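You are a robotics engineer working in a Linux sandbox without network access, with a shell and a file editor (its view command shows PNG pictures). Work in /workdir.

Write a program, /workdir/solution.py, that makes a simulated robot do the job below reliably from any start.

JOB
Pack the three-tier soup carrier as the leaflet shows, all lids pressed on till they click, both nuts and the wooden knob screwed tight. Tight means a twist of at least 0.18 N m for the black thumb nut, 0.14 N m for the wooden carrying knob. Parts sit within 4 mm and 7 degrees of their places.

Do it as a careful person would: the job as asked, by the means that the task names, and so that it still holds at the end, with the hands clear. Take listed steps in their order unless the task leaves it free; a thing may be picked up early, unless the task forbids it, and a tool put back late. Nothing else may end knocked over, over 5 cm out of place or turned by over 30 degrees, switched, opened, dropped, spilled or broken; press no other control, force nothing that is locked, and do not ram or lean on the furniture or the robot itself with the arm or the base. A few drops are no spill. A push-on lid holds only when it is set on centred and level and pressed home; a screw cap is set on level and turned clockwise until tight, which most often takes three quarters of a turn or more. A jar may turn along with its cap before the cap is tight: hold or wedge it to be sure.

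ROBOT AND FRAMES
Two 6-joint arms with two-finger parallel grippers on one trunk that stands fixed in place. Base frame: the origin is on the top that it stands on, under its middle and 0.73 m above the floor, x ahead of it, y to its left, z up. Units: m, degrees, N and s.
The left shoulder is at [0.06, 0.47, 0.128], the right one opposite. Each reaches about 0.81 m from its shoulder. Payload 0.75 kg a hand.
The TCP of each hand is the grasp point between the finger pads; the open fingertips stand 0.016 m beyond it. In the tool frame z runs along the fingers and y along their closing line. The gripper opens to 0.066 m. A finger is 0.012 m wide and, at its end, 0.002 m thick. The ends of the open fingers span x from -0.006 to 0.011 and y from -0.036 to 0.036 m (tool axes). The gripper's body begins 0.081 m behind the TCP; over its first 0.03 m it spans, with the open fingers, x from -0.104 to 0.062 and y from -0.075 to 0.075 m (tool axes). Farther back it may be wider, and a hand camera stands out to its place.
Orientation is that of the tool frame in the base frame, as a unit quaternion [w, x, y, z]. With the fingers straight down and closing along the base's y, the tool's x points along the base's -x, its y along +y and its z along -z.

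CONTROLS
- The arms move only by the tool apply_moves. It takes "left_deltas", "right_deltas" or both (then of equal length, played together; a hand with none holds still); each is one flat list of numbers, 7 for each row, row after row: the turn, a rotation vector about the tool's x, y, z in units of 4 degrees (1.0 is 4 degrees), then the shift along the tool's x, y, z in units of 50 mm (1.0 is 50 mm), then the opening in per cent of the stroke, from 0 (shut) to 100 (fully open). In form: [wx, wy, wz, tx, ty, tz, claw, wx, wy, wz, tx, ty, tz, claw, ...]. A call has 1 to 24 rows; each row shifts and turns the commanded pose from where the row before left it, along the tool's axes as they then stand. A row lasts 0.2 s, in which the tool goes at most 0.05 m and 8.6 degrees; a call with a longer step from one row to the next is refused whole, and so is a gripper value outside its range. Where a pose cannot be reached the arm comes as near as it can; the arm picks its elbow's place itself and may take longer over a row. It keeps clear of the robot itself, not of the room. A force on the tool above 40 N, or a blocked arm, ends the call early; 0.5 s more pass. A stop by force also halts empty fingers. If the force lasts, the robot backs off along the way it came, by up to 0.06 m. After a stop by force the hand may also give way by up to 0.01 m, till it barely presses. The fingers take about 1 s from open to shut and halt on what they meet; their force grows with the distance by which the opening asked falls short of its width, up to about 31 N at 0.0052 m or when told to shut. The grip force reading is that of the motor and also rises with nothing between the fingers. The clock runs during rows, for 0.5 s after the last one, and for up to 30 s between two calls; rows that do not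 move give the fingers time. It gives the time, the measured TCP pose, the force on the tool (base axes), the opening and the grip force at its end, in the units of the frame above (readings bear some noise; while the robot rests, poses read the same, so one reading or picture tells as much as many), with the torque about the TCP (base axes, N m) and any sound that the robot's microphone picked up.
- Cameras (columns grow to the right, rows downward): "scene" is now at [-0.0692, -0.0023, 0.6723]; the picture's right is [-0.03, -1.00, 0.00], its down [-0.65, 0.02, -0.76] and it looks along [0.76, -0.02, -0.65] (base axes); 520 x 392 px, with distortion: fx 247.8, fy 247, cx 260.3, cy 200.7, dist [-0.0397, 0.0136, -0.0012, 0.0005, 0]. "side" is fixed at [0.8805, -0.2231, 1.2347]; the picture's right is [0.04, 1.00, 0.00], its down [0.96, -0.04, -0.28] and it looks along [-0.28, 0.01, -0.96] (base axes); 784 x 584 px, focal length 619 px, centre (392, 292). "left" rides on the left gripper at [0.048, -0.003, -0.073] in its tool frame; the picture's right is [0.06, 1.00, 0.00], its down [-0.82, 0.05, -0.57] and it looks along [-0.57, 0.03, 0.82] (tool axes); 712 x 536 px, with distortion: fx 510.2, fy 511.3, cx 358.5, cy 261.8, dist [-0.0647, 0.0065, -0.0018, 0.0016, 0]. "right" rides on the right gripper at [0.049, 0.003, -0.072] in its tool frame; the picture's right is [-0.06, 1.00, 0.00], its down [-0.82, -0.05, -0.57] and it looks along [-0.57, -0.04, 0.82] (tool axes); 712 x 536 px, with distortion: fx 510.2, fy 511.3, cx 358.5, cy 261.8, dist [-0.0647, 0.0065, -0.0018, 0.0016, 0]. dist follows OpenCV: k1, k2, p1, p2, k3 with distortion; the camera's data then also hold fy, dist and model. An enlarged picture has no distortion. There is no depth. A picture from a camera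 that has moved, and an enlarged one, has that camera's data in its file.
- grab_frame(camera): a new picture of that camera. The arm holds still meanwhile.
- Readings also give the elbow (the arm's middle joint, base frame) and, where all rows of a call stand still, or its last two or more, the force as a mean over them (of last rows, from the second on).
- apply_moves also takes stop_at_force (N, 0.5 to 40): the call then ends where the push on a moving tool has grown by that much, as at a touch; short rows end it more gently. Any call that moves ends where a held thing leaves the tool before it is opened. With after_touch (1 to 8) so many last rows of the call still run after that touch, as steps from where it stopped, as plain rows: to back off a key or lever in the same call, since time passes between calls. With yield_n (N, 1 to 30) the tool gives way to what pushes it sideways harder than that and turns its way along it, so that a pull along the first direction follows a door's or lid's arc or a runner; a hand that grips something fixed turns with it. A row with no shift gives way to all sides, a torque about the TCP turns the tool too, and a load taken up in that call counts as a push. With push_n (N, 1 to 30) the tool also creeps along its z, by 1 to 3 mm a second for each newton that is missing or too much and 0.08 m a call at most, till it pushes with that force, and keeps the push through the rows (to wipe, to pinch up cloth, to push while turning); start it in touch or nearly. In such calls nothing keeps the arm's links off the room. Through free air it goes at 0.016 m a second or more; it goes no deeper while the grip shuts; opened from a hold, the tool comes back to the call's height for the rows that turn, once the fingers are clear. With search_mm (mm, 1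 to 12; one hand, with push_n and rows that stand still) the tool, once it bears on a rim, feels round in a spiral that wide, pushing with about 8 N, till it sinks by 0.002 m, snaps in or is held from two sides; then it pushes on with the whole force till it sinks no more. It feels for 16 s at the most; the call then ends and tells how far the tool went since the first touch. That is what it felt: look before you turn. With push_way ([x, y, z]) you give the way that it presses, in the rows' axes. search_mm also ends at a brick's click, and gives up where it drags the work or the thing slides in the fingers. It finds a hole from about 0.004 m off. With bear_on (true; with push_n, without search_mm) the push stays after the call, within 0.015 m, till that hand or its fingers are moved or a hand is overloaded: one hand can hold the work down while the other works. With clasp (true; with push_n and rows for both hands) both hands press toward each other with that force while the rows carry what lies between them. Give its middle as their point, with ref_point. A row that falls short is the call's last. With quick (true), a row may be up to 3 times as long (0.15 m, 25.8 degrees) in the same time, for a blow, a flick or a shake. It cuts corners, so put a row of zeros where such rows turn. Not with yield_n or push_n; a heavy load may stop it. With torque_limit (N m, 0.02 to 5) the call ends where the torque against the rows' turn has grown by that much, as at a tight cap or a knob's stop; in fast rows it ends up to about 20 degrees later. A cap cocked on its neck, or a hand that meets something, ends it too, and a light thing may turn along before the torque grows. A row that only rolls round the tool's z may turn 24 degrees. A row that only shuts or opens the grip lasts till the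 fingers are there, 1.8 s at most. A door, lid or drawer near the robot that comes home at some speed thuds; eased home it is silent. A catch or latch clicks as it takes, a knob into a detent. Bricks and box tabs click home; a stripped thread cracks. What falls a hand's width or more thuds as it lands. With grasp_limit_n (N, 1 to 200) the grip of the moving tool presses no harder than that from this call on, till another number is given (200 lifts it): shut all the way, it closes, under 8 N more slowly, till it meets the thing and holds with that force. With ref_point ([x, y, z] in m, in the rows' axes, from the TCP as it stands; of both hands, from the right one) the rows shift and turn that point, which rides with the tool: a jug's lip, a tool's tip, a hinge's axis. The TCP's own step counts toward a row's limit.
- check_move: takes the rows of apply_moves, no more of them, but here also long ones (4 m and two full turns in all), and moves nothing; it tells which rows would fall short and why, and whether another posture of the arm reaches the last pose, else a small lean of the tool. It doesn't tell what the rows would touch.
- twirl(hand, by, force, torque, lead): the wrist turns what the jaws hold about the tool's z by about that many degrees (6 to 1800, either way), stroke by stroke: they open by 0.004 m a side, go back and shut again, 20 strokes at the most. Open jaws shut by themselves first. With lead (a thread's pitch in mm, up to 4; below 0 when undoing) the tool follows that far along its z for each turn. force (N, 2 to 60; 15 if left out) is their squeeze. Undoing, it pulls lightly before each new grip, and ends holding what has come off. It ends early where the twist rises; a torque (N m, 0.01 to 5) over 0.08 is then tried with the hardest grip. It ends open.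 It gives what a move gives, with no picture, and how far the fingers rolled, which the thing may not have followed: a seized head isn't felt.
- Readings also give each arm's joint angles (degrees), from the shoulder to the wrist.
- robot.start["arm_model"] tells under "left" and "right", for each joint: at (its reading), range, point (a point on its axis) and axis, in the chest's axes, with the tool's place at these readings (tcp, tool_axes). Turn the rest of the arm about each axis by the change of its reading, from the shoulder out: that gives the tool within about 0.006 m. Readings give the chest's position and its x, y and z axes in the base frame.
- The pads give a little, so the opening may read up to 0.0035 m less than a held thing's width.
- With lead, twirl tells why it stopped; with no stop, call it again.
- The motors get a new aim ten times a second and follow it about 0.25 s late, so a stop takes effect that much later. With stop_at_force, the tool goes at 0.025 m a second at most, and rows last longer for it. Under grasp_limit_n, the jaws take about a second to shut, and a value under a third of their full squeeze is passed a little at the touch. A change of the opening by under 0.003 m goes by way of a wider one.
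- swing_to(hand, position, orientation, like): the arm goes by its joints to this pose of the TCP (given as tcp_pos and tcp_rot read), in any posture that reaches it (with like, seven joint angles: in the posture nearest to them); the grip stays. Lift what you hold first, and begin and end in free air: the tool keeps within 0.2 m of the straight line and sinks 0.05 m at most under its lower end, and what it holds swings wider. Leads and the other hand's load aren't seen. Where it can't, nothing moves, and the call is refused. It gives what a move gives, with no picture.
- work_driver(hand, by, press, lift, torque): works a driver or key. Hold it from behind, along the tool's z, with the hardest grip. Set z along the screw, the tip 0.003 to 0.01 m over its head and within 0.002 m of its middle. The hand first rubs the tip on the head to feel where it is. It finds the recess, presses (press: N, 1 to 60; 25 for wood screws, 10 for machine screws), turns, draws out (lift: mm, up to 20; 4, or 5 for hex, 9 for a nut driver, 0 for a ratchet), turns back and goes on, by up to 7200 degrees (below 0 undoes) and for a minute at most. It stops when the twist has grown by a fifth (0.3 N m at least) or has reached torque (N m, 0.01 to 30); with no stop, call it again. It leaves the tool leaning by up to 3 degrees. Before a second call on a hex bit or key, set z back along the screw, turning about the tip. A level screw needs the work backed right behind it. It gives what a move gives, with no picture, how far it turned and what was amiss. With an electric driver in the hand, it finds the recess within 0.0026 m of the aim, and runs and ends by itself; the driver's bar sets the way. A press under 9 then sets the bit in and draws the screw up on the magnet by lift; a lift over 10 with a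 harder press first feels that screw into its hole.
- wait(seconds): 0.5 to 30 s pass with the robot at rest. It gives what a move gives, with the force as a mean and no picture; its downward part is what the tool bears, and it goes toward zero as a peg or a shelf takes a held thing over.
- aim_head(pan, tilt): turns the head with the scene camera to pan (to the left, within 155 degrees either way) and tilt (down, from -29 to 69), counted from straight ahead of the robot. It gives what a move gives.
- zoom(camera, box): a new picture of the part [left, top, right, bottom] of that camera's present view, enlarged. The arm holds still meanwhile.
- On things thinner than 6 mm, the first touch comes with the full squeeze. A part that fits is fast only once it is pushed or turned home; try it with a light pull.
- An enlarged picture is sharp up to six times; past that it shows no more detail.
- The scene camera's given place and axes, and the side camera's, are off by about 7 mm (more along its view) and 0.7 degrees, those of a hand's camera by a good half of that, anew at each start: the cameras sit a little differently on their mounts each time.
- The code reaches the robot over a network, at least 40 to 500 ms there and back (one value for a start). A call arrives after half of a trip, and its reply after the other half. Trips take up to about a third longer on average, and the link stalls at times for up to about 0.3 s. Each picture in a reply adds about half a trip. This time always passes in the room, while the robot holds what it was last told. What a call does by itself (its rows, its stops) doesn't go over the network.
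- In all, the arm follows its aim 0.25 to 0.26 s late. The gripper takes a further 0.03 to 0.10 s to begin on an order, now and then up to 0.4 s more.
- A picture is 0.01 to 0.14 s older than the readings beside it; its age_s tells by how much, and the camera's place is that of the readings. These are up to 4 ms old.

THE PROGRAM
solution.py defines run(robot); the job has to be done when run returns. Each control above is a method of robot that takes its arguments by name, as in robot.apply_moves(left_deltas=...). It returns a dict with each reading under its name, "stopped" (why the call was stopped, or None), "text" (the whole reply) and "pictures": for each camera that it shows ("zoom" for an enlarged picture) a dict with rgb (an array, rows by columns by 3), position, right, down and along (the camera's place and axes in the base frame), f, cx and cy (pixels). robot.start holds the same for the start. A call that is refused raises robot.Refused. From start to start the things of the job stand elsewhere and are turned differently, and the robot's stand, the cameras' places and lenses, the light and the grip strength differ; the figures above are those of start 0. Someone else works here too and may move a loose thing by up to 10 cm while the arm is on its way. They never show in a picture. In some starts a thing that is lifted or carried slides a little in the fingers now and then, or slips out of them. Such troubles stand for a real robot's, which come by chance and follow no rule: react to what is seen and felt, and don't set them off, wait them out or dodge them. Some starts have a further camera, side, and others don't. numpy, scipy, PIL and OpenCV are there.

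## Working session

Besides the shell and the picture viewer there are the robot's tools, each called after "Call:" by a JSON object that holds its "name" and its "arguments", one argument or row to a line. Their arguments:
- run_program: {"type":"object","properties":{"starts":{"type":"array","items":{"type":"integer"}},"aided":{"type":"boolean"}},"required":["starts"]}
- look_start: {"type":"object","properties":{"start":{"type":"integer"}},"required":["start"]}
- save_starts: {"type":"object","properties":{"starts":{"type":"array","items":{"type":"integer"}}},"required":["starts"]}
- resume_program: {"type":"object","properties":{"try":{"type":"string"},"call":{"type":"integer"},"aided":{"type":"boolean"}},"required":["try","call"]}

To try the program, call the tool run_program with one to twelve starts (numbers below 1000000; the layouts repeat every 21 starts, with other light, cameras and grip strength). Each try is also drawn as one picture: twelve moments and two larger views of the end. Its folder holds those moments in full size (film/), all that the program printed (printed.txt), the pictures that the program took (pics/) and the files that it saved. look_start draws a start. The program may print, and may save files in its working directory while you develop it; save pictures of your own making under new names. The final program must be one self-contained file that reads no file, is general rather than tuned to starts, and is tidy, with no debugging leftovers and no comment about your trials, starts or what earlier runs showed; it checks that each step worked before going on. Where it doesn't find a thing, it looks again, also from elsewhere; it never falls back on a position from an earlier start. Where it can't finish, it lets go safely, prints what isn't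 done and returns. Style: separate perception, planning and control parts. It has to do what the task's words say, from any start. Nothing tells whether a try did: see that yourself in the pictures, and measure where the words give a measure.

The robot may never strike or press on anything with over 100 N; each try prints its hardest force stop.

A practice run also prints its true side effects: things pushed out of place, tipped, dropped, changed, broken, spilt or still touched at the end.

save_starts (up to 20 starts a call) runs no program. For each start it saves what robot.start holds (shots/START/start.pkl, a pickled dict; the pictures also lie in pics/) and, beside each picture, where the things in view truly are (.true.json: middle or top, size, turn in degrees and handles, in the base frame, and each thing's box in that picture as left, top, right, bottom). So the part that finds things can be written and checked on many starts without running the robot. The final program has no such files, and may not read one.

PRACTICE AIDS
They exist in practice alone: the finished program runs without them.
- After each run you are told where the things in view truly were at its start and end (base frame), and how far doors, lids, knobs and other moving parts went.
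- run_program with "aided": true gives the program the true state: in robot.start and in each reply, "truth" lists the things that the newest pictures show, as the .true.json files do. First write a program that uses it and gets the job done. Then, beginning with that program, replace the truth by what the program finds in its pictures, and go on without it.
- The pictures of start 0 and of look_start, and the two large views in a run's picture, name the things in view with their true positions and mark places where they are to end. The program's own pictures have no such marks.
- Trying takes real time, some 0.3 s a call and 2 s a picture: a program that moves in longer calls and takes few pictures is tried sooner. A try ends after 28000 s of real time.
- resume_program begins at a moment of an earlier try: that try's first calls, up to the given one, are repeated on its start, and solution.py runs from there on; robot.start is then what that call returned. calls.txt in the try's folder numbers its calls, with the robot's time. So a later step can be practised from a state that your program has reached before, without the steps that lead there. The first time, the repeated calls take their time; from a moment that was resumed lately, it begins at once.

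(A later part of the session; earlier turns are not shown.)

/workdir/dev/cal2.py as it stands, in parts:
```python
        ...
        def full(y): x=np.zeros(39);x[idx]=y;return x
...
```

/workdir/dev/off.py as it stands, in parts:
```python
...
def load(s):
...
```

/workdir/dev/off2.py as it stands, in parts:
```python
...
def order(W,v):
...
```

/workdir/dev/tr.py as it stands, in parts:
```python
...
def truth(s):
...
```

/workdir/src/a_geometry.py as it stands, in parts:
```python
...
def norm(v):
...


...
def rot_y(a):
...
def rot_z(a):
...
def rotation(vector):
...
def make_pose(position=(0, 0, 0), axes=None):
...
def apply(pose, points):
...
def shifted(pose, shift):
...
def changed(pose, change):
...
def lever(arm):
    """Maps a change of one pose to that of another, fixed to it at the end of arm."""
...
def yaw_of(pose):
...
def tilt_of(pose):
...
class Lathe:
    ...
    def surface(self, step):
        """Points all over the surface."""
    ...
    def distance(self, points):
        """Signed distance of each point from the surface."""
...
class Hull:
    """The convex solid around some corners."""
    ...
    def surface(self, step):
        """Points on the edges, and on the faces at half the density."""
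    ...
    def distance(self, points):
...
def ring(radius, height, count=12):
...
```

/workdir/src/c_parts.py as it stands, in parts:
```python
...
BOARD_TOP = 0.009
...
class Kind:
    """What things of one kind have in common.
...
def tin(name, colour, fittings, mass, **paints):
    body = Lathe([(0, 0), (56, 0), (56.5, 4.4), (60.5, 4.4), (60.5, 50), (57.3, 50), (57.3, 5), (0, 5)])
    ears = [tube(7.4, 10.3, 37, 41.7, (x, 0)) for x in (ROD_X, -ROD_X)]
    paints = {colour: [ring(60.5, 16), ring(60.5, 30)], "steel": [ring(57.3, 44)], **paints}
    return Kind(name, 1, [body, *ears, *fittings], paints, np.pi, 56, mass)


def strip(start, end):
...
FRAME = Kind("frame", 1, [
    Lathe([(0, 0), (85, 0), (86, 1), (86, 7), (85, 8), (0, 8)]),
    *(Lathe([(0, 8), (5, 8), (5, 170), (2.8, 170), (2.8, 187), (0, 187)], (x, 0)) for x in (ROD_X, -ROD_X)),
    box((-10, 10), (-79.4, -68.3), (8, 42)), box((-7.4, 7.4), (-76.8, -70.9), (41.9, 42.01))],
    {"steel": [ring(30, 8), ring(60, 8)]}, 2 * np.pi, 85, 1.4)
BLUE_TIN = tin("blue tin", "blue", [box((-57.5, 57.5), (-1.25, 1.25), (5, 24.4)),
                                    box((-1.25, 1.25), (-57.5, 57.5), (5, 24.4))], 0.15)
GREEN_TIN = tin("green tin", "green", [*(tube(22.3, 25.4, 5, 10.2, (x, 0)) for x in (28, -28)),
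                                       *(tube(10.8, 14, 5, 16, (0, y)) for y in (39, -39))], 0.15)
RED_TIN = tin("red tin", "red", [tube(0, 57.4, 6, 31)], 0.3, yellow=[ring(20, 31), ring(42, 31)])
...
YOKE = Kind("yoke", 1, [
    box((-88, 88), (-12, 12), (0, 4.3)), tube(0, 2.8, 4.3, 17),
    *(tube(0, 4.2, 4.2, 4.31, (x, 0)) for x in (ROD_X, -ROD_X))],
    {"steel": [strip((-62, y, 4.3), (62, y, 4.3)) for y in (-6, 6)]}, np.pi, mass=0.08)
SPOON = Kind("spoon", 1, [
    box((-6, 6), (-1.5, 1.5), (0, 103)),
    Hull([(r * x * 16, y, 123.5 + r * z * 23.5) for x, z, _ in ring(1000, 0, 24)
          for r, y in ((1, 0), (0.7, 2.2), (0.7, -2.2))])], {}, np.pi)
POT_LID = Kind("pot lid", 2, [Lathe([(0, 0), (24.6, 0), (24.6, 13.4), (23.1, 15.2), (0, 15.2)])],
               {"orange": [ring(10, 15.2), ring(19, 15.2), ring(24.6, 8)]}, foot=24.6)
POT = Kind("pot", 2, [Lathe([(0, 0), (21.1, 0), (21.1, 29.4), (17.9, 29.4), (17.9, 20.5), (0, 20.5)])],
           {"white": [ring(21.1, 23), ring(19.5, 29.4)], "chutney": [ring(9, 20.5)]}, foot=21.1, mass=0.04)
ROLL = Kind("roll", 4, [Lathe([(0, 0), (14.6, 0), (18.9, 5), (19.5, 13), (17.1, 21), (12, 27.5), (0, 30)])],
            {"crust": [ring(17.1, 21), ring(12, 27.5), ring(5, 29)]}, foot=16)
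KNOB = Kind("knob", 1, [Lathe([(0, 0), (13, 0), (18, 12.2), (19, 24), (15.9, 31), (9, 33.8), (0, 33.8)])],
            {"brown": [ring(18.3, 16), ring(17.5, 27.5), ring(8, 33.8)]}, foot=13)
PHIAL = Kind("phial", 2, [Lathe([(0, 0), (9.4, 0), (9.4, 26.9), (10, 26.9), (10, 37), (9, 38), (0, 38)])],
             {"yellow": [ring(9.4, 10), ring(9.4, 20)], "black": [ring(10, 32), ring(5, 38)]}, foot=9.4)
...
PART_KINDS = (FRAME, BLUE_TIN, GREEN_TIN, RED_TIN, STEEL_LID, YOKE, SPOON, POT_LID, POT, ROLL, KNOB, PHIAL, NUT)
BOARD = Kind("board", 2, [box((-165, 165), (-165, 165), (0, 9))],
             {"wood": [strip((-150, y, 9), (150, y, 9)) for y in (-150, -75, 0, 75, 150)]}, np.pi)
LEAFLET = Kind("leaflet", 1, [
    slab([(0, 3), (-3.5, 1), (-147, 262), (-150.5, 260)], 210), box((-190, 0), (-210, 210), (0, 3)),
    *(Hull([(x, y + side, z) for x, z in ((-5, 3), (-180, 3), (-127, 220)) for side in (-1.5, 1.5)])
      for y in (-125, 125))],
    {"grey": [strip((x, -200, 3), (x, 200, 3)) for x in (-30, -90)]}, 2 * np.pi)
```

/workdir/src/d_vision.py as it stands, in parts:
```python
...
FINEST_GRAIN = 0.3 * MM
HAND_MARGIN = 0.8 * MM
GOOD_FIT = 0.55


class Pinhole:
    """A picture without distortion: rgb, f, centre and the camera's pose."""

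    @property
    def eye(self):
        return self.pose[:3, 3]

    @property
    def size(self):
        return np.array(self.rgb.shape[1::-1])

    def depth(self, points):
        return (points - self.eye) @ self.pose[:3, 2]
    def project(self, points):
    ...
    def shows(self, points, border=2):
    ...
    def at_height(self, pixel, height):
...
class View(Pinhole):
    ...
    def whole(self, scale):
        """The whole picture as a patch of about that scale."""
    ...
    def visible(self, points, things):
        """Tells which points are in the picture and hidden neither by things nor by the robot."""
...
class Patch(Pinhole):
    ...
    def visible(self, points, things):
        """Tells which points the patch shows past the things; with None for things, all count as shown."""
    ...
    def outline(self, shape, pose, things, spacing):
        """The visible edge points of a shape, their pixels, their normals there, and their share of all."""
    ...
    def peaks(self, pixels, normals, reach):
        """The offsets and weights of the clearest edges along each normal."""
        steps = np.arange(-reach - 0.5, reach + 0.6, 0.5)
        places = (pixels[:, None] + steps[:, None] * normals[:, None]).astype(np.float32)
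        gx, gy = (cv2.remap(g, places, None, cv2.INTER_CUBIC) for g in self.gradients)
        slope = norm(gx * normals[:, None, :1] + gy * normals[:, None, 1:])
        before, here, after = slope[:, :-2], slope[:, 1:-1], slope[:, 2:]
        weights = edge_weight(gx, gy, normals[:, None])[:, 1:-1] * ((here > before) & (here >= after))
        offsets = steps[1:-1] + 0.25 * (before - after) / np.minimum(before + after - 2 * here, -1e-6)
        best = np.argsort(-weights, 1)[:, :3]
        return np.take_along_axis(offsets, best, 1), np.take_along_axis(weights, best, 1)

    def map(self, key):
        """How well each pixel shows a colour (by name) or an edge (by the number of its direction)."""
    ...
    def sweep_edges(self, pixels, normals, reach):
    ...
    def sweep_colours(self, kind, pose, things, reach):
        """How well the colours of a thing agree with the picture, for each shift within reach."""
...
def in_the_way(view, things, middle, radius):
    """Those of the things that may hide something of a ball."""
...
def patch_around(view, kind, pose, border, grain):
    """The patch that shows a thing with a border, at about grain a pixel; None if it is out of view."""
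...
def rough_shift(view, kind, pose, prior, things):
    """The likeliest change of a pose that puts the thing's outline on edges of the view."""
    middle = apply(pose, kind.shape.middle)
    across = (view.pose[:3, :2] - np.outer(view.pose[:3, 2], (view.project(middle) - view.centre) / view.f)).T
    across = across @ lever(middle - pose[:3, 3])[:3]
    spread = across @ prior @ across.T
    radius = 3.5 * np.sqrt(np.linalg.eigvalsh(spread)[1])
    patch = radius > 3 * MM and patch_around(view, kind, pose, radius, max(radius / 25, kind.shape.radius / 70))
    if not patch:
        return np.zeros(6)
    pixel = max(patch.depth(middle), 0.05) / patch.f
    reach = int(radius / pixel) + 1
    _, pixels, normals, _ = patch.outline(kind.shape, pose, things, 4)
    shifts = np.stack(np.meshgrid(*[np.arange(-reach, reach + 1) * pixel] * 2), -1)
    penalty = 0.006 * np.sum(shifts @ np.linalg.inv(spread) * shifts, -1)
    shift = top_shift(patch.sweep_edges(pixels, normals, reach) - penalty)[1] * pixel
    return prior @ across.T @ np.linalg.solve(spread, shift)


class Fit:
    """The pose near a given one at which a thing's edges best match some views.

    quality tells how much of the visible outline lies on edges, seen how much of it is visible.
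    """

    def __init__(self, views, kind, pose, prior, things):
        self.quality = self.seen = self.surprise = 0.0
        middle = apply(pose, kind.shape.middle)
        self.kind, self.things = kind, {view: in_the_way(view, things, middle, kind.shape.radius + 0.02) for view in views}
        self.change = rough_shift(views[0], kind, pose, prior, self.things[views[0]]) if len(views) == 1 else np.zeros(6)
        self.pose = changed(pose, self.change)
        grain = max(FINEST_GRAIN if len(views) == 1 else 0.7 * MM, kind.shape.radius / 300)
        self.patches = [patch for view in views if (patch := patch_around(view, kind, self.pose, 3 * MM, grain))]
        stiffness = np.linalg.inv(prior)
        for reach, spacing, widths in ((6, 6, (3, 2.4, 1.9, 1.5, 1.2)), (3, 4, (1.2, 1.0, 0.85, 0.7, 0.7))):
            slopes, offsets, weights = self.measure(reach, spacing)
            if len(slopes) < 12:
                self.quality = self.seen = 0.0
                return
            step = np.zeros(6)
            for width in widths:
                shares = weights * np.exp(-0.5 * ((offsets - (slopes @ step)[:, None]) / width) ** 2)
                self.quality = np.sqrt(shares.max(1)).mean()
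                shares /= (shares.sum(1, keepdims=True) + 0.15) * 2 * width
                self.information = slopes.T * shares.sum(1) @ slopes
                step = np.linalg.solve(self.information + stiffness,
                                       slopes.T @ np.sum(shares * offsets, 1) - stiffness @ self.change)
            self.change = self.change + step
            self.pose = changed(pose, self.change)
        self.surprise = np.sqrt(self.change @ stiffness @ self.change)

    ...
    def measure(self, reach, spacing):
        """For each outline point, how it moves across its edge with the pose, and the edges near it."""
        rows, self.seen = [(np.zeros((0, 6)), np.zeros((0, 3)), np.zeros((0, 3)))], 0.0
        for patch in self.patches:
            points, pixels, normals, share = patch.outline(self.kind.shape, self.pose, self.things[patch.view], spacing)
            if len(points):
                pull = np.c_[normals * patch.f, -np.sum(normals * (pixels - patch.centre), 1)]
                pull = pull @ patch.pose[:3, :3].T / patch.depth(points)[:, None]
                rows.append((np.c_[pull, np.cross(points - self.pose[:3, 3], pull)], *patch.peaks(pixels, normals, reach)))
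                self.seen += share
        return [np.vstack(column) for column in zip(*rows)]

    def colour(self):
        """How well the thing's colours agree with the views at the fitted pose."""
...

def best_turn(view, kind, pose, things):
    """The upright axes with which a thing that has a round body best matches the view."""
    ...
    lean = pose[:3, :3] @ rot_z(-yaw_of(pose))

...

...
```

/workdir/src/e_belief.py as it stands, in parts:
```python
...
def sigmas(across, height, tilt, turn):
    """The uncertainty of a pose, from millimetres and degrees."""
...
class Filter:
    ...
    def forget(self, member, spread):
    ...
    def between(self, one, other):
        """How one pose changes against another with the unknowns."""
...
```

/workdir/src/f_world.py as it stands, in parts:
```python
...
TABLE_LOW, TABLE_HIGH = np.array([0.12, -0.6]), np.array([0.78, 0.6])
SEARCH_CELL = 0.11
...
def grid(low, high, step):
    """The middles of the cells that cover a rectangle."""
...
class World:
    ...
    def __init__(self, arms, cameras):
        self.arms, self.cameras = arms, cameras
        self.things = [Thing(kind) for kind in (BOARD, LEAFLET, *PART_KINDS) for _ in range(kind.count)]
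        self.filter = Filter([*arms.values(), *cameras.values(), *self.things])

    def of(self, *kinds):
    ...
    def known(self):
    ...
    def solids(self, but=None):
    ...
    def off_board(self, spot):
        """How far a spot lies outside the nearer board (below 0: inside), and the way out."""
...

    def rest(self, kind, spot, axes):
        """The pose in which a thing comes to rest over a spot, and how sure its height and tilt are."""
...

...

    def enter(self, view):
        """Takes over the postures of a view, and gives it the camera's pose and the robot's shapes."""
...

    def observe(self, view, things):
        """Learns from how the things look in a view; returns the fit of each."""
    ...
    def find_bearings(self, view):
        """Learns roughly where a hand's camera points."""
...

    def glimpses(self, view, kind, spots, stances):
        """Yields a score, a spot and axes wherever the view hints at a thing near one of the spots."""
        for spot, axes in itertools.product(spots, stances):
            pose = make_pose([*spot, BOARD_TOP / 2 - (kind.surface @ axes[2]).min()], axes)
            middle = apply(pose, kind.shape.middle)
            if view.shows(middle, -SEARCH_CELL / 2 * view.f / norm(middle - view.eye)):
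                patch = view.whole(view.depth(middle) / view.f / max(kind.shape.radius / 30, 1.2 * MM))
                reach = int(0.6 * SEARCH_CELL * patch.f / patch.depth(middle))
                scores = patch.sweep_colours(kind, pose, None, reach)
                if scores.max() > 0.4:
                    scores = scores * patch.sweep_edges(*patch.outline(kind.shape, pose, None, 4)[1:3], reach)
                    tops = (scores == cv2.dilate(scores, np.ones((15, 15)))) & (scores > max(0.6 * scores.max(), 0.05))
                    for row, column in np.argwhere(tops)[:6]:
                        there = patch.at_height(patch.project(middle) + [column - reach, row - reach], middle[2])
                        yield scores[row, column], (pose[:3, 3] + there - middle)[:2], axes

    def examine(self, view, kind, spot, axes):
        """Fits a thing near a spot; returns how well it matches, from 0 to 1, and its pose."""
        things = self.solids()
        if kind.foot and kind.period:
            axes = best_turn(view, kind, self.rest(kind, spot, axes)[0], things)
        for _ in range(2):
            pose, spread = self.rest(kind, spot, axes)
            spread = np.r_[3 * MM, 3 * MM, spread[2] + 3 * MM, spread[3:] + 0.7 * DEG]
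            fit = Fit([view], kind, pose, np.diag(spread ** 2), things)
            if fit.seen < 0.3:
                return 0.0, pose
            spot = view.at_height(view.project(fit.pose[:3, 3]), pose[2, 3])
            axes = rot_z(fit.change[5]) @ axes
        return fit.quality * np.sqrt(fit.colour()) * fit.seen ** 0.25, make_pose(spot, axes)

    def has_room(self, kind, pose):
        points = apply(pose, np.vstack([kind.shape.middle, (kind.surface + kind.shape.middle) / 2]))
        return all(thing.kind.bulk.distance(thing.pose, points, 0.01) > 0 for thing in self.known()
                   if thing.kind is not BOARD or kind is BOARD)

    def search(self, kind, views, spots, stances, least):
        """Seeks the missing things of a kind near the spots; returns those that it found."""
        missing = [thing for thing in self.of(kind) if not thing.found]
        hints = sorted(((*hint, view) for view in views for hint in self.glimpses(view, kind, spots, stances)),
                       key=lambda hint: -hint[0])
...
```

View /workdir/v/a.png

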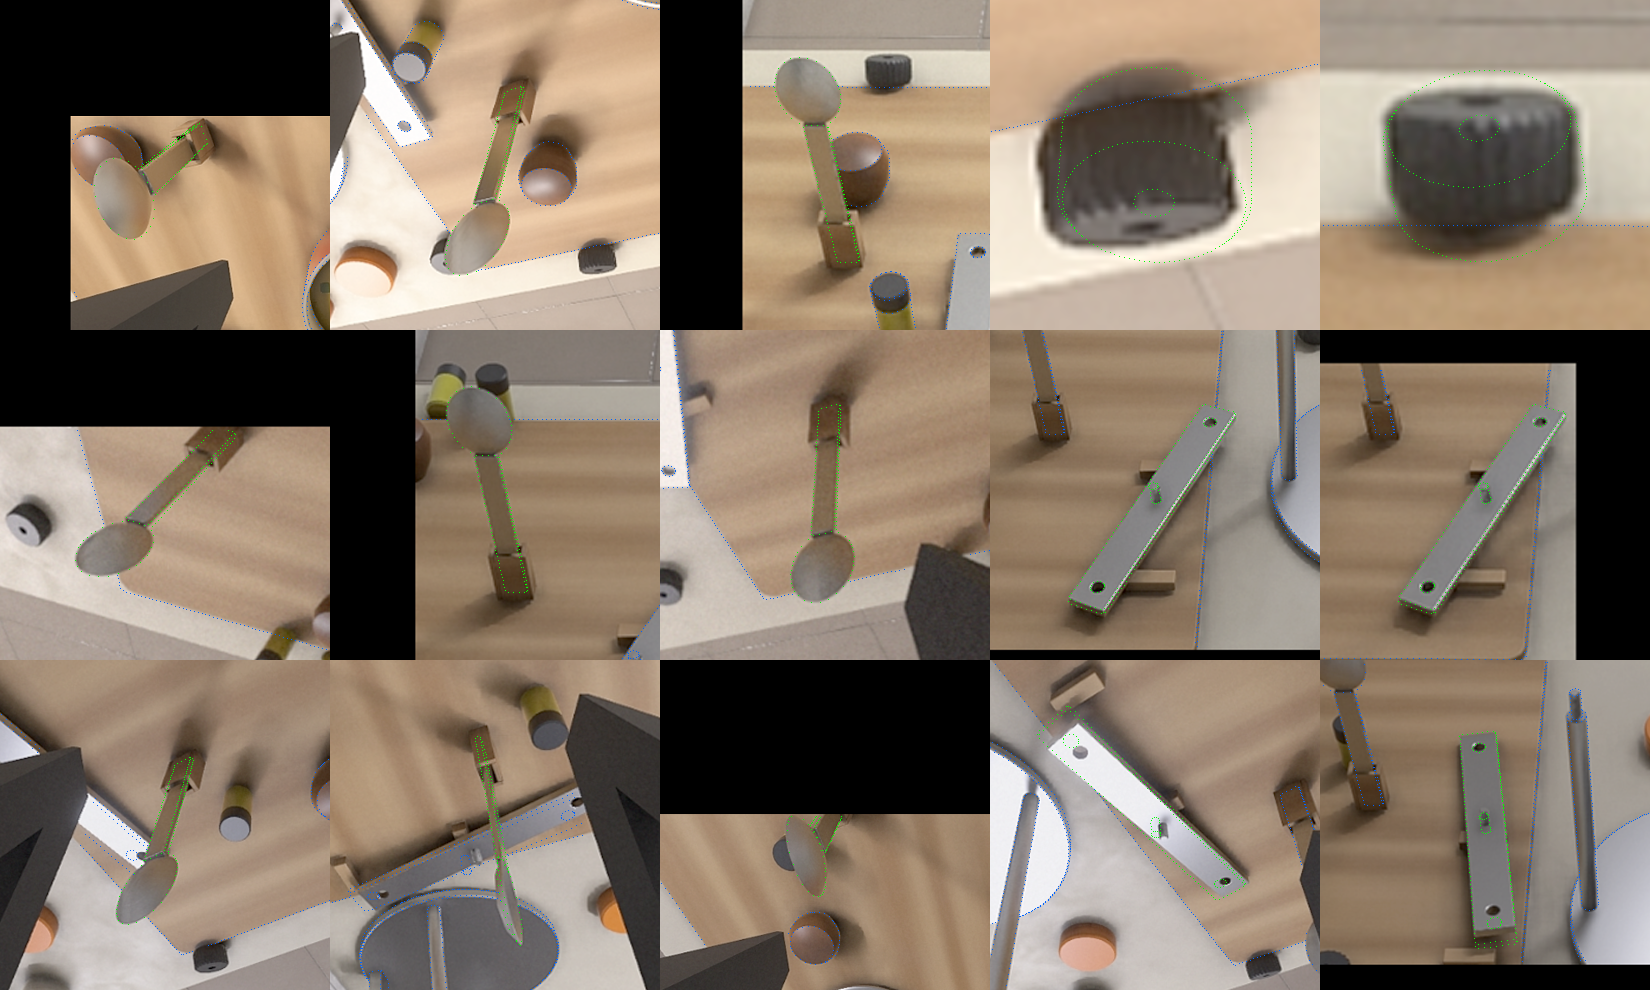

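```bash
cd /workdir && python - <<'EOF'
s=open('/workdir/src/d_vision.py').read()
s=s.replace("def __init__(self, views, kind, pose, prior, things):","def __init__(self, views, kind, pose, prior, things, grain=FINEST_GRAIN):")
s=s.replace("grain = max(FINEST_GRAIN if len(views) == 1 else 0.7 * MM, kind.shape.radius / 300)","grain = max(grain, kind.shape.radius / 300)")
open('/workdir/src/d_vision.py','w').write(s)
s=open('/workdir/src/c_parts.py').read()
s=s.replace('''    box((-6, 6), (-1.5, 1.5), (0, 103)),
    Hull([(r * x * 16, y, 123.5 + r * z * 23.5)''','''    box((-6, 6), (-1.5, 1.5), (0, 104)),
    Hull([(r * x * 16, y, 125 + r * z * 22.3)''')
s+='''HOLDER = Kind("spoon holder", 1, [box((-10, 10), (-5.5, 5.5), (0, 34))], {}, np.pi)
'''
open('/workdir/src/c_parts.py','w').write(s)
s=open('/workdir/src/f_world.py').read()
s=s.replace("(BOARD, LEAFLET, *PART_KINDS)","(BOARD, LEAFLET, HOLDER, *PART_KINDS)")
a=s.index("    def rest(self");b=s.index("    def enter(self")
s=s[:a]+'''    def rests(self, kind, spot, axes):
        """The poses in which a thing with these axes may have come to rest near a spot."""
        gap, out = self.off_board(spot)
        foot = max(kind.foot, 0.012)
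        if kind in (BOARD, LEAFLET):
            ways = [(0, np.zeros(3))]
        else:
            ways = [(height, np.zeros(3)) for height, fits in ((BOARD_TOP, gap < 0.008), (0, gap > foot - 0.012)) if fits]
            if -0.008 < gap < foot + 0.012:
                ways += [(BOARD_TOP / span, np.cross(UP, out) * np.arcsin(BOARD_TOP / (span * foot)))
                         for span in (1.1, 1.4, 1.9)]
        if kind is YOKE:
            ways += [(BOARD_TOP + 0.008, axes[:, 1] * lean * DEG) for lean in (0, 5, -5)]
        return [make_pose([*spot[:2], height - (kind.surface @ axes[2]).min()], rotation(lean) @ axes)
                for height, lean in ways]

    def stands_flat(self, kind, pose):
        level = BOARD_TOP * (pose[2, 3] > BOARD_TOP / 2)
        return kind is not SPOON and abs(pose[2, 3] - level) < 2.5 * MM and tilt_of(pose) < 2.5 * MM / kind.radius

    def place(self, thing, pose, view):
        """Starts afresh with a thing that a view shows at a pose."""
        if self.stands_flat(thing.kind, pose):
            level = BOARD_TOP * (pose[2, 3] > BOARD_TOP / 2)
            pose = make_pose(view.at_height(view.project(pose[:3, 3]), level), rot_z(yaw_of(pose)))
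            spread = sigmas(60, 0.2, 0.15, 5)
        else:
            spread = sigmas(60, 3, 0.15 / thing.kind.shape.radius, 8)
        thing.relative, thing.parent = pose, None
        self.filter.forget(thing, spread)
        across = np.linalg.svd([thing.middle - view.eye])[2][1:] @ lever(thing.middle - thing.pose[:3, 3])[:3]
        self.filter.measure(across @ self.filter.between(thing, view.camera), np.zeros(2), np.full(2, 2 * MM))

'''+s[b:]
a=s.index("    def glimpses(self")
s=s[:a]+'''    def glimpses(self, view, kind, spots, stances):
        """Yields a score, a middle and axes wherever the view hints at a thing near one of the spots."""
        for spot, axes in itertools.product(spots, stances):
            pose = make_pose([*spot, BOARD_TOP / 2 - (kind.surface @ axes[2]).min()], axes)
            middle = apply(pose, kind.shape.middle)
            if view.shows(middle, -SEARCH_CELL / 2 * view.f / norm(middle - view.eye)):
                patch = view.whole(view.depth(middle) / view.f / max(kind.shape.radius / 30, 1.2 * MM))
                reach = int(0.6 * SEARCH_CELL * patch.f / patch.depth(middle))
                scores = patch.sweep_colours(kind, pose, None, reach)
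                if scores.max() > 0.4:
                    scores = scores * patch.sweep_edges(*patch.outline(kind.shape, pose, None, 4)[1:3], reach)
                    tops = (scores == cv2.dilate(scores, np.ones((15, 15)))) & (scores > max(0.6 * scores.max(), 0.05))
                    for row, column in np.argwhere(tops)[:6]:
                        pixel = patch.project(middle) + [column - reach, row - reach]
                        yield scores[row, column], patch.at_height(pixel, middle[2]), axes

    def examine(self, views, kind, middle, stances):
        """Fits a thing that the first view shows at about middle; returns its match, from 0 to 1, and its pose."""
        things, first = self.solids(), views[0]
        points = apply(make_pose(middle - kind.shape.middle), kind.surface[::4])
        worth = {view: view.visible(points, in_the_way(view, things, middle, kind.shape.radius)).mean() for view in views[1:]}
        views = [first, *sorted((view for view in worth if worth[view] > 0.4), key=worth.get)[-4:]]
        lean = 0.12 / kind.shape.radius if len(views) > 1 else 0.7
        prior = np.diag(sigmas(3, 2.5 if kind in PART_KINDS else 0.1, lean if kind in PART_KINDS else 0.01, 8) ** 2)
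        matches = [(0.0, None)]
        for axes in stances:
            for pose in self.rests(kind, middle, axes):
                there = apply(pose, kind.shape.middle)
                pose = shifted(pose, first.at_height(first.project(middle), there[2]) - there)
                if kind.foot and kind.period:
                    pose = best_turn(first, kind, pose)
                for grain in (1.4 * MM, 0.7 * MM):
                    fit = Fit(views, kind, pose, prior, things, grain)
                    pose = fit.pose
                if fit.seen > 0.3:
                    matches.append((fit.quality * np.sqrt(fit.colour()) * min(fit.seen, 1) ** 0.25, pose))
        return max(matches, key=lambda match: match[0])

    def has_room(self, kind, middle):
        points = middle + np.vstack([[0, 0, 0], ring(kind.shape.high[:2].min() / MM / 2, 0, 8)])
        return all(thing.kind.bulk.distance(thing.pose, points, 0.01) > 0 for thing in self.known()
                   if thing.kind not in (BOARD, HOLDER) or kind is BOARD)

    def search(self, kind, views, spots, stances, least, jointly):
        """Seeks the missing things of a kind near the spots; returns those that it found.

        Hints are examined in all views jointly, or else in the one that gave them.
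        """
        missing = [thing for thing in self.of(kind) if not thing.found]
        for view in views:
            self.enter(view)
        hints = sorted(((*hint, view) for view in views for hint in self.glimpses(view, kind, spots, stances)),
                       key=lambda hint: -hint[0])
        tried, matches, found = [], [], []
        for _, middle, axes, view in hints:
            repeats = sum(norm(middle - other) < 0.015 for other in tried)
            if len(tried) < 5 + 3 * len(missing) and repeats < 2 and self.has_room(kind, middle):
                tried.append(middle)
                others = [other for other in views if jointly and other is not view]
                matches.append((*self.examine([view, *others], kind, middle, [axes]), view))
        self.matches = matches = sorted(matches, key=lambda match: -match[0])
        for score, pose, view in matches:
            if score > least and len(found) < len(missing) and self.has_room(kind, apply(pose, kind.shape.middle)):
                found.append(missing[len(found)])
                found[-1].score = score
                self.enter(view)
                self.place(found[-1], pose, view)
        return found
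'''
open('/workdir/src/f_world.py','w').write(s)
s=open('/workdir/src/d_vision.py').read()
a=s.index("def best_turn")
s=s[:a]+'''def best_turn(view, kind, pose):
    """The pose, turned about its own axis, at which a thing with a round body best matches the view."""
    patch = view.whole(view.depth(pose[:3, 3]) / view.f / (1.5 * MM))
    return max((pose @ make_pose(axes=rot_z(turn)) for turn in np.arange(0, kind.period, 5 * DEG)),
               key=lambda turned: patch.sweep_edges(*patch.outline(kind.shape, turned, None, 4)[1:3], 8).max())
'''
open('/workdir/src/d_vision.py','w').write(s)
EOF
cat > dev/off3.py <<'EOF'
from crop import *
def upright(k): return [rot_z(a*DEG) for a in {YOKE:range(0,180,6),SPOON:range(0,180,30),LEAFLET:range(-15,16,3)}.get(k,[0])]
def toppled(k): return [rot_z(a*DEG)@rot_y(np.pi/2) for a in range(0,360,20)]+[rot_y(np.pi)]
def survey(s):
    W,H,V=load(s);t0=time.time()
    spots=grid(TABLE_LOW,TABLE_HIGH,SEARCH_CELL)
    for k in (BOARD,LEAFLET):
        W.search(k,H[:1],spots,upright(k),.25,False)
    for v in H[1:]: W.observe(v,W.known())
    for k in PART_KINDS: W.search(k,H[1:],spots,upright(k),.42,False)
    sure=[t for t in W.known() if t.kind in(BOARD,LEAFLET) or W.stands_flat(t.kind,t.pose) and t.score>.5]
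    for v in H[1:]: W.observe(v,sure)
    V=V[8:]+V[:8];t1=time.time()
    for i,v in enumerate(V):
        if i<2: W.find_bearings(v)
        W.observe(v,[t for t in order(W,v) if t in sure])
    A=H[1:]+V;t2=time.time();out=[]
    for v in A: W.enter(v)
    for t in W.known():
        if t.kind not in PART_KINDS: continue
        m,old,pose=t.middle,t.score,t.pose;t.relative=None
        first=max(H[1:],key=lambda v:v.shows(apply(pose,t.kind.surface)).mean())
        t.score,p=W.examine([first]+V,t.kind,m,upright(SPOON) if t.kind is SPOON else [rot_z(yaw_of(pose))])
        out.append(f'{t.name} {old:.2f}>{t.score:.2f}'+'*'*(t not in sure))
        if t.score<.35: continue
        if t in sure and W.stands_flat(t.kind,p) and norm(p[:3,3]-pose[:3,3])<.003: t.relative=pose;continue
        W.enter(first);W.place(t,p,first)
        if t.kind is SPOON: W.of(HOLDER)[0].relative=make_pose([*p[:2,3],.009],rot_z(yaw_of(p)))
        for v in A: W.observe(v,[t])
    t3=time.time()
    for k in PART_KINDS:
        if all(t.found for t in W.of(k)): continue
        f=W.search(k,A,spots,upright(k)+toppled(k)*(k in(PHIAL,KNOB)),.35,True);out.append(f'\n  SEARCH {k.name} {len(f)} '+' '.join(f'{m[0]:.2f}' for m in W.matches))
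        for v in A: W.observe(v,f)
    print(s,'times',np.diff([t0,t1,t2,t3,time.time()]),'missing',[t.name for t in W.things if not t.found],'; '.join(out))
    return W,H,V
NAMES={'carrier frame':FRAME,'blue tin':BLUE_TIN,'green tin':GREEN_TIN,'red soup tin':RED_TIN,'carrier yoke':YOKE,'carrier spoon':SPOON,'chutney lid':POT_LID,'chutney pot':POT,'mini roll':ROLL,'oil phial':PHIAL}
def compare(W,T):
    P=[]
    for t in T:
        c=[u for u in W.of(NAMES[t['name']]) if u.found]
        if c: u=min(c,key=lambda u:norm(u.middle-t['centre']));P.append((u,t))
    a=np.array([u.middle for u,t in P]);b=np.array([t['centre'] for u,t in P]);ok=norm(a-b)<.025
    R=Rotation.align_vectors(b[ok]-b[ok].mean(0),a[ok]-a[ok].mean(0))[0];e=R.apply(a-a[ok].mean(0))+b[ok].mean(0)-b
    print('  gauge',(a-b)[ok].mean(0)*1e3,'rms',np.sqrt((e[ok]**2).mean(0))*1e3,[f"{u.name} {d*1e3} {tilt_of(u.pose)/DEG:.0f}/{t['tilt']}" for (u,t),d in zip(P,e) if norm(d)>.002 or abs(tilt_of(u.pose)/DEG-t['tilt'])>3])
if __name__=='__main__':
    for s in map(int,sys.argv[1:]):
        W,H,V=survey(s);compare(W,truth(s))
        for v in H+V: v.scaled={}
        pickle.dump([t.relative for t in W.things]+[[v.pose for v in H+V]]+[{h:W.cameras[h].relative for h in SIDES}],open(f'/tmp/sv{s}.pkl','wb'))
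EOF
(python dev/off3.py 0 1 2 3 7 > /tmp/o1 2>&1 & python dev/off3.py 8 9 10 11 13 > /tmp/o2 2>&1; wait); cat /tmp/o1 /tmp/o2
```

```text
0 times [25.2  2.2  2.8 13.9] missing ['spoon holder', 'spoon'] frame 0.73>0.64; blue tin 0.60>0.49*; green tin 0.59>0.53*; red tin 0.58>0.32*; steel lid 0.78>0.45*; yoke 0.79>0.59; pot lid 0.76>0.57; pot lid 0.75>0.61; pot 0.69>0.60; pot 0.66>0.65; roll 0.79>0.54; roll 0.79>0.54; roll 0.78>0.62; roll 0.71>0.67*; knob 0.65>0.65; phial 0.61>0.41; phial 0.57>0.45; nut 0.46>0.60*; 
  SEARCH red tin 1 0.40 0.39 0.39 0.13 0.11 0.08 0.05 0.04; 
  SEARCH spoon 0 0.18 0.16 0.08 0.08 0.06 0.06 0.05 0.02; 
  SEARCH nut 1 0.44 0.44 0.22 0.05 0.05 0.03 0.03 0.02
  gauge [ 5.9 -7.3 -0.4] rms [0.4 0.8 0.8] ['red tin [ 0.1  2.1 -2.1] 0/0', 'roll [ 1.  -0.5 -0.3] 18/0']
1 times [23.9  2.4  3.1  7.2] missing ['spoon holder', 'spoon'] frame 0.73>0.66; blue tin 0.61>0.51; green tin 0.59>0.51; red tin 0.61>0.44; steel lid 0.75>0.63*; yoke 0.81>0.64*; pot lid 0.78>0.72; pot lid 0.73>0.60; pot 0.56>0.58; roll 0.79>0.79; roll 0.77>0.65*; roll 0.75>0.62; roll 0.71>0.60; knob 0.70>0.62; phial 0.58>0.56; phial 0.56>0.55; nut 0.76>0.72; nut 0.69>0.72; 
  SEARCH spoon 0 0.30 0.19 0.09 0.07 0.06 0.05 0.05 0.04; 
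  SEARCH pot 1 0.70 0.70 0.09 0.05 0.03 0.02 0.01 0.00
  gauge [ 8.2 -4.4 -0.3] rms [0.6 0.8 0.8] ['red tin [-0.7  2.  -2.1] 0/0']
2 times [23.9  2.1  2.6  4.3] missing ['spoon holder', 'spoon'] frame 0.71>0.68; blue tin 0.62>0.49; green tin 0.60>0.55; red tin 0.62>0.49; steel lid 0.72>0.70; yoke 0.79>0.68*; pot lid 0.77>0.67; pot lid 0.76>0.76; pot 0.77>0.68; pot 0.62>0.65; roll 0.81>0.77; roll 0.79>0.75; roll 0.78>0.68; roll 0.78>0.63; knob 0.74>0.69; phial 0.63>0.59; phial 0.59>0.55; nut 0.83>0.73; nut 0.63>0.63*; 
  SEARCH spoon 0 0.26 0.19 0.17 0.13 0.09 0.09 0.02 0.01
  gauge [-0.4  2.8 -0. ] rms [0.6 1.  0.3] ['phial [0.1 2.1 0. ] 0/0']
3 times [24.8  2.1  3.9  4.2] missing ['spoon holder', 'spoon'] frame 0.72>0.62; blue tin 0.60>0.51; green tin 0.62>0.55; red tin 0.56>0.54*; steel lid 0.74>0.73; yoke 0.80>0.71*; spoon 0.50>0.26*; pot lid 0.77>0.67; pot lid 0.77>0.67; pot 0.71>0.66; pot 0.53>0.58; roll 0.81>0.73; roll 0.78>0.70; roll 0.75>0.69; roll 0.73>0.64*; knob 0.70>0.67; phial 0.58>0.55; phial 0.52>0.53; nut 0.80>0.72; nut 0.51>0.50*; 
  SEARCH spoon 0 0.17 0.14 0.13 0.13 0.07 0.04 0.04 0.04
  gauge [-1.5 -3.3 -0.1] rms [0.6 0.7 0.4] ['roll [-1.5  0.1  0.1] 15/0', 'roll [-0.8  1.1  0.1] 20/0']
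7 times [20.6  2.2  3.8  4.6] missing ['spoon holder', 'spoon'] frame 0.71>0.65; blue tin 0.58>0.51; green tin 0.57>0.51; red tin 0.60>0.54*; steel lid 0.76>0.69; yoke 0.81>0.67*; spoon 0.42>0.21*; pot lid 0.77>0.61; pot lid 0.73>0.63; pot 0.71>0.67; pot 0.56>0.67; roll 0.82>0.73*; roll 0.79>0.66; roll 0.77>0.67; roll 0.73>0.68; knob 0.49>0.54*; phial 0.60>0.53; phial 0.52>0.52; nut 0.60>0.62; nut 0.54>0.56*; 
  SEARCH spoon 0 0.19 0.13 0.11 0.10 0.09 0.09 0.04 0.01
  gauge [ 0.7 -2.9  0. ] rms [0.6 0.7 0.4] ['roll [-1.3 -0.6  0.4] 20/16']
8 times [26.2  2.1  3.4 16. ] missing [] frame 0.71>0.60*; blue tin 0.57>0.48; green tin 0.63>0.55*; red tin 0.62>0.49; steel lid 0.74>0.74; yoke 0.69>0.66*; spoon 0.65>0.64*; pot lid 0.75>0.68; pot lid 0.62>0.69*; pot 0.63>0.66; pot 0.62>0.56; roll 0.73>0.66; roll 0.73>0.76; roll 0.72>0.62; roll 0.71>0.69; knob 0.72>0.59; nut 0.81>0.72; nut 0.72>0.66; 
  SEARCH phial 2 0.52 0.52 0.52 0.51 0.51 0.50 0.50 0.28 0.11 0.09 0.08
  gauge [ 1.5 -5.8 -0.1] rms [0.7 0.9 0.5] ['yoke [-0.3  1.7  1.2] 4/0', 'spoon [-409.2 -126.3  -10.6] 4/2']
9 times [27.7  2.3  3.5 32. ] missing ['spoon holder', 'spoon'] frame 0.71>0.66*; blue tin 0.62>0.44*; green tin 0.60>0.56; red tin 0.61>0.48; steel lid 0.74>0.70*; yoke 0.45>0.17*; spoon 0.55>0.17*; pot lid 0.78>0.74; pot lid 0.66>0.64*; pot 0.65>0.70; pot 0.60>0.53; roll 0.79>0.63; roll 0.76>0.62; roll 0.72>0.72; roll 0.67>0.66; knob 0.73>0.63; phial 0.59>0.59; phial 0.55>0.56; nut 0.76>0.62; nut 0.73>0.66; 
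  SEARCH yoke 1 0.76 0.51 0.50 0.30 0.18 0.18 0.16 0.15; 
  SEARCH spoon 0 0.21 0.20 0.15 0.13 0.12 0.08 0.01 0.00
  gauge [ 6.1  1.8 -0.3] rms [0.4 0.6 0.5] ['roll [ 0.8  0.1 -0.5] 10/0']
10 times [24.8  2.   2.9  0. ] missing [] frame 0.71>0.63; blue tin 0.59>0.55; green tin 0.59>0.54*; red tin 0.63>0.47*; steel lid 0.78>0.73; yoke 0.80>0.66*; spoon 0.75>0.37*; pot lid 0.75>0.61; pot lid 0.71>0.64; pot 0.64>0.62; pot 0.61>0.55*; roll 0.77>0.73; roll 0.77>0.64; roll 0.71>0.69; roll 0.71>0.66; knob 0.69>0.62; phial 0.61>0.50; phial 0.61>0.56; nut 0.80>0.67*; nut 0.77>0.71
  gauge [ 2.   0.7 -0.1] rms [0.7 0.8 0.4] ['pot [ 2.  -1.4 -0.8] 23/21', 'spoon [  52.9 -235.9    2.7] 1/2']
11 times [22.5  2.2  2.2 12.5] missing [] frame 0.72>0.63; blue tin 0.60>0.43; green tin 0.65>0.53; red tin 0.61>0.47; steel lid 0.76>0.70; yoke 0.73>0.67*; spoon 0.61>0.43*; pot lid 0.78>0.67; pot lid 0.77>0.50; pot 0.72>0.62; pot 0.71>0.62; roll 0.83>0.73; roll 0.80>0.61; roll 0.76>0.55*; knob 0.60>0.65; phial 0.61>0.53; nut 0.84>0.73; nut 0.83>0.70; 
  SEARCH roll 1 0.71 0.70 0.70 0.70 0.68 0.55 0.07 0.00; 
  SEARCH phial 1 0.48 0.48 0.48 0.48 0.08 0.00 0.00 0.00
  gauge [-5.3 -6.4 -0.2] rms [0.9 0.9 0.5] ['green tin [ 1.6 -1.7  0.1] 0/0', 'red tin [-1.3  1.5  0.2] 0/0', 'spoon [ 2.8  1.4 -0.5] 1/2']
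13 times [22.6  1.6  3.1 16. ] missing ['spoon holder', 'spoon'] frame 0.71>0.61*; blue tin 0.57>0.48; green tin 0.54>0.52; red tin 0.57>0.48*; steel lid 0.75>0.71; yoke 0.76>0.72*; spoon 0.62>0.23*; pot lid 0.70>0.69; pot lid 0.66>0.66*; pot 0.49>0.56*; pot 0.47>0.56*; roll 0.73>0.70; roll 0.72>0.69*; roll 0.67>0.72*; roll 0.44>0.25*; knob 0.69>0.61; phial 0.50>0.51*; nut 0.72>0.64; nut 0.54>0.52*; 
  SEARCH spoon 0 0.22 0.22 0.19 0.16 0.10 0.02 0.00 0.00; 
  SEARCH roll 1 0.62 0.60 0.29 0.25 0.22 0.14 0.10 0.10; 
  SEARCH phial 1 0.42 0.42 0.17 0.12 0.07 0.07 0.04 0.03
  gauge [4.5 0.6 0. ] rms [0.6 1.  0.4] ['red tin [-0.8  1.8 -0.4] 0/0']
```

```bash
cd /workdir && python - <<'EOF'
s=open('/workdir/src/d_vision.py').read()
a=s.index("class Fit:");b=s.index("    @property\n    def good")
s=s[:a]+'''def descend(edges, stiffness, change, steps, widths):
    """From each first step, seeks the step that puts the outline on edges; returns the best one's results."""
    slopes, offsets, weights = edges
    for width in widths:
        shares = weights * np.exp(-0.5 * ((offsets - (steps @ slopes.T)[..., None]) / width) ** 2)
        matched = np.sqrt(shares.max(2))
        shares /= (shares.sum(2, keepdims=True) + 0.15) * 2 * width
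        information = slopes.T * shares.sum(2)[:, None] @ slopes
        pull = np.sum(shares * offsets, 2) @ slopes - stiffness @ change
        steps = np.linalg.solve(information + stiffness, pull[..., None])[..., 0]
    best = np.argmax(matched.sum(1) - np.sum((steps + change) @ stiffness * (steps + change), 1))
    return steps[best], information[best], matched[best].mean()


class Fit:
    """The pose near a given one at which a thing's edges best match some views.

    quality tells how much of the visible outline lies on edges, seen how much of it is visible.
    """

    def __init__(self, views, kind, pose, prior, things, finest=FINEST_GRAIN):
        self.quality = self.seen = self.surprise = 0.0
        middle = apply(pose, kind.shape.middle)
        self.kind, self.things = kind, {view: in_the_way(view, things, middle, kind.shape.radius + 0.02) for view in views}
        self.change, spread = rough_shift(views[0], kind, pose, prior, self.things[views[0]])
        stiffness = np.linalg.inv(prior)
        scatter = SCATTER @ np.linalg.cholesky(spread).T
        doubt = np.sqrt(np.trace(spread[:3, :3]) / 3) + np.sqrt(np.trace(spread[3:5, 3:5]) / 4) * kind.shape.radius
        finest = max(finest, kind.shape.radius / 300)
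        for grain, reach, spacing, steps, widths in (
                (max(min(doubt / 3, kind.shape.radius / 25, 1.2 * MM), finest), 9, 5, scatter, (3, 2.4, 1.9, 1.5, 1.2, 1, 1)),
                (finest, 4, 4, scatter[:1], (1.6, 1.2, 1.0, 0.85, 0.7, 0.7))):
            self.pose = changed(pose, self.change)
            self.patches = [patch for view in views if (patch := patch_around(view, kind, self.pose, 2 * MM, grain))]
            edges = self.measure(reach, spacing)
            if len(edges[0]) < 10:
                self.quality = self.seen = 0.0
                return
            step, self.information, self.quality = descend(edges, stiffness, self.change, steps, widths)
            self.change = self.change + step
        self.pose = changed(pose, self.change)
        self.surprise = np.sqrt(self.change @ stiffness @ self.change)

'''+s[b:]
s=s.replace('''    """The likeliest change of a pose that puts the thing's outline on edges of the view."""''','''    """The likeliest change of a pose that puts the thing's outline on edges of the view, and its covariance."""''')
s=s.replace('''    patch = radius > 3 * MM and''','''    patch = radius > 5 * MM and''')
s=s.replace("        return np.zeros(6)\n    pixel","        return np.zeros(6), prior\n    pixel")
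s=s.replace("    return prior @ across.T @ np.linalg.solve(spread, shift)","""    gain = prior @ across.T @ np.linalg.inv(spread + np.eye(2) * MM ** 2)
    return gain @ shift, prior - gain @ across @ prior""")
s=s.replace("np.argsort(-weights, 1)[:, :3]","np.argsort(-weights, 1)[:, :4]").replace("np.zeros((0, 3)), np.zeros((0, 3)))]","np.zeros((0, 4)), np.zeros((0, 4)))]")
s=s.replace("GOOD_FIT = 0.55\n","GOOD_FIT = 0.5\nSCATTER = np.vstack([np.zeros(6), 1.3 * np.random.default_rng(0).normal(size=(19, 6))])\n")
open('/workdir/src/d_vision.py','w').write(s)
s=open('/workdir/src/c_parts.py').read()
s=s.replace('''(0, 34))], {}, np.pi)''','''(0, 34))],
              {"brown": [strip((-7, y, 6), (7, y, 28)) for y in (-5.5, 5.5)]}, np.pi)''')
s=s.replace('''(0.7, -2.2))])], {}, np.pi)''','''(0.7, -2.2))])],
    {"steel": [strip((0, y, 115), (0, y, 138)) for y in (-2.2, 2.2)]}, np.pi)''')
s=s.replace('''    paints = {colour: [ring(60.5, 16)''','''    ears += [box((x * 60, x * 65), (-4, 4), (37, 41.7)) for x in (1, -1)]
    paints = {colour: [ring(60.5, 16)''')
open('/workdir/src/c_parts.py','w').write(s)
s=open('/workdir/src/f_world.py').read()
s=s.replace('''                for grain in (1.4 * MM, 0.7 * MM):
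                    fit = Fit(views, kind, pose, prior, things, grain)
                    pose = fit.pose
                if fit.seen > 0.3:
                    matches.append((fit.quality * np.sqrt(fit.colour()) * min(fit.seen, 1) ** 0.25, pose))''','''                fit = Fit(views, kind, pose, prior, things, 0.7 * MM)
                if fit.seen > 0.3:
                    matches.append((fit.quality * np.sqrt(fit.colour()) * min(fit.seen, 1) ** 0.25, fit.pose))''')
s=s.replace("sigmas(3, 2.5 if kind in PART_KINDS else 0.1,","sigmas(3, 2.5 if kind in PART_KINDS and len(views) > 1 else 0.3,")
open('/workdir/src/f_world.py','w').write(s)
s=open('/workdir/dev/off3.py').read()
s=s.replace("SPOON:range(0,180,30)","SPOON:range(0,180,30),HOLDER:range(0,180,30)")
s=s.replace("    for k in PART_KINDS: W.search(k,H[1:],spots,upright(k),.42,False)","    for k in (*PART_KINDS,HOLDER):\n        if k is not SPOON: W.search(k,H[1:],spots,upright(k),.42,False)")
s=s.replace("if t.kind not in PART_KINDS: continue","if t.kind in(BOARD,LEAFLET): continue")
s=s.replace("        if t.kind is SPOON: W.of(HOLDER)[0].relative=make_pose([*p[:2,3],.009],rot_z(yaw_of(p)))\n","")
s=s.replace("""    for k in PART_KINDS:
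        if all""","""    replay(W,A)
    for k in (HOLDER,*PART_KINDS):
        if k is SPOON:
            h=W.of(HOLDER)[0];sp=W.of(SPOON)[0];sc,p=W.examine([H[1]]+V,SPOON,apply(h.pose,SPOON.shape.middle),[h.pose[:3,:3]]);out.append(f'spoon {sc:.2f}');W.place(sp,p,H[1])
            for v in A: W.observe(v,[sp])
        if all""")
s=s.replace("def survey(s):","""def replay(W,A):
    W.filter.covariance*=10
    for t in W.known(): W.filter.forget(t,sigmas(2,.2,.15,2) if W.stands_flat(t.kind,t.pose) else sigmas(2,2,.1/t.kind.shape.radius,2))
    for t in W.known():
        if W.stands_flat(t.kind,t.pose): t.relative=make_pose([*t.pose[:2,3],BOARD_TOP*(t.pose[2,3]>.0045)],rot_z(yaw_of(t.pose)))
    for v in A: W.observe(v,order(W,v))
    for v in A: W.enter(v)
def survey(s):""")
s=s.replace("out.append(f'{t.name} {old:.2f}>{t.score:.2f}'+'*'*(t not in sure))","out+=[f'{t.name} {old:.2f}>{t.score:.2f}'+'*'*(t not in sure)]*int(t.score<.5)")
open('/workdir/dev/off3.py','w').write(s)
EOF
(python dev/off3.py 0 1 2 3 7 > /tmp/o1 2>&1 & python dev/off3.py 8 9 10 11 13 > /tmp/o2 2>&1; wait); cat /tmp/o1 /tmp/o2
```

```text
Traceback (most recent call last):
  File "/workdir/dev/off3.py", line 59, in <module>
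    W,H,V=survey(s);compare(W,truth(s))
          ~~~~~~^^^
  File "/workdir/dev/off3.py", line 41, in survey
    h=W.of(HOLDER)[0];sp=W.of(SPOON)[0];sc,p=W.examine([H[1]]+V,SPOON,apply(h.pose,SPOON.shape.middle),[h.pose[:3,:3]]);out.append(f'spoon {sc:.2f}');W.place(sp,p,H[1])
                                                                      ~~~~~^^^^^^^^^^^^^^^^^^^^^^^^^^^
  File "/workdir/src/a_geometry.py", line 76, in apply
    return np.asarray(points, float) @ pose[:3, :3].T + pose[:3, 3]
                                       ~~~~^^^^^^^^
TypeError: 'NoneType' object is not subscriptable
Traceback (most recent call last):
  File "/workdir/dev/off3.py", line 59, in <module>
    W,H,V=survey(s);compare(W,truth(s))
          ~~~~~~^^^
  File "/workdir/dev/off3.py", line 41, in survey
    h=W.of(HOLDER)[0];sp=W.of(SPOON)[0];sc,p=W.examine([H[1]]+V,SPOON,apply(h.pose,SPOON.shape.middle),[h.pose[:3,:3]]);out.append(f'spoon {sc:.2f}');W.place(sp,p,H[1])
                                                                      ~~~~~^^^^^^^^^^^^^^^^^^^^^^^^^^^
  File "/workdir/src/a_geometry.py", line 76, in apply
    return np.asarray(points, float) @ pose[:3, :3].T + pose[:3, 3]
                                       ~~~~^^^^^^^^
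TypeError: 'NoneType' object is not subscriptable
```

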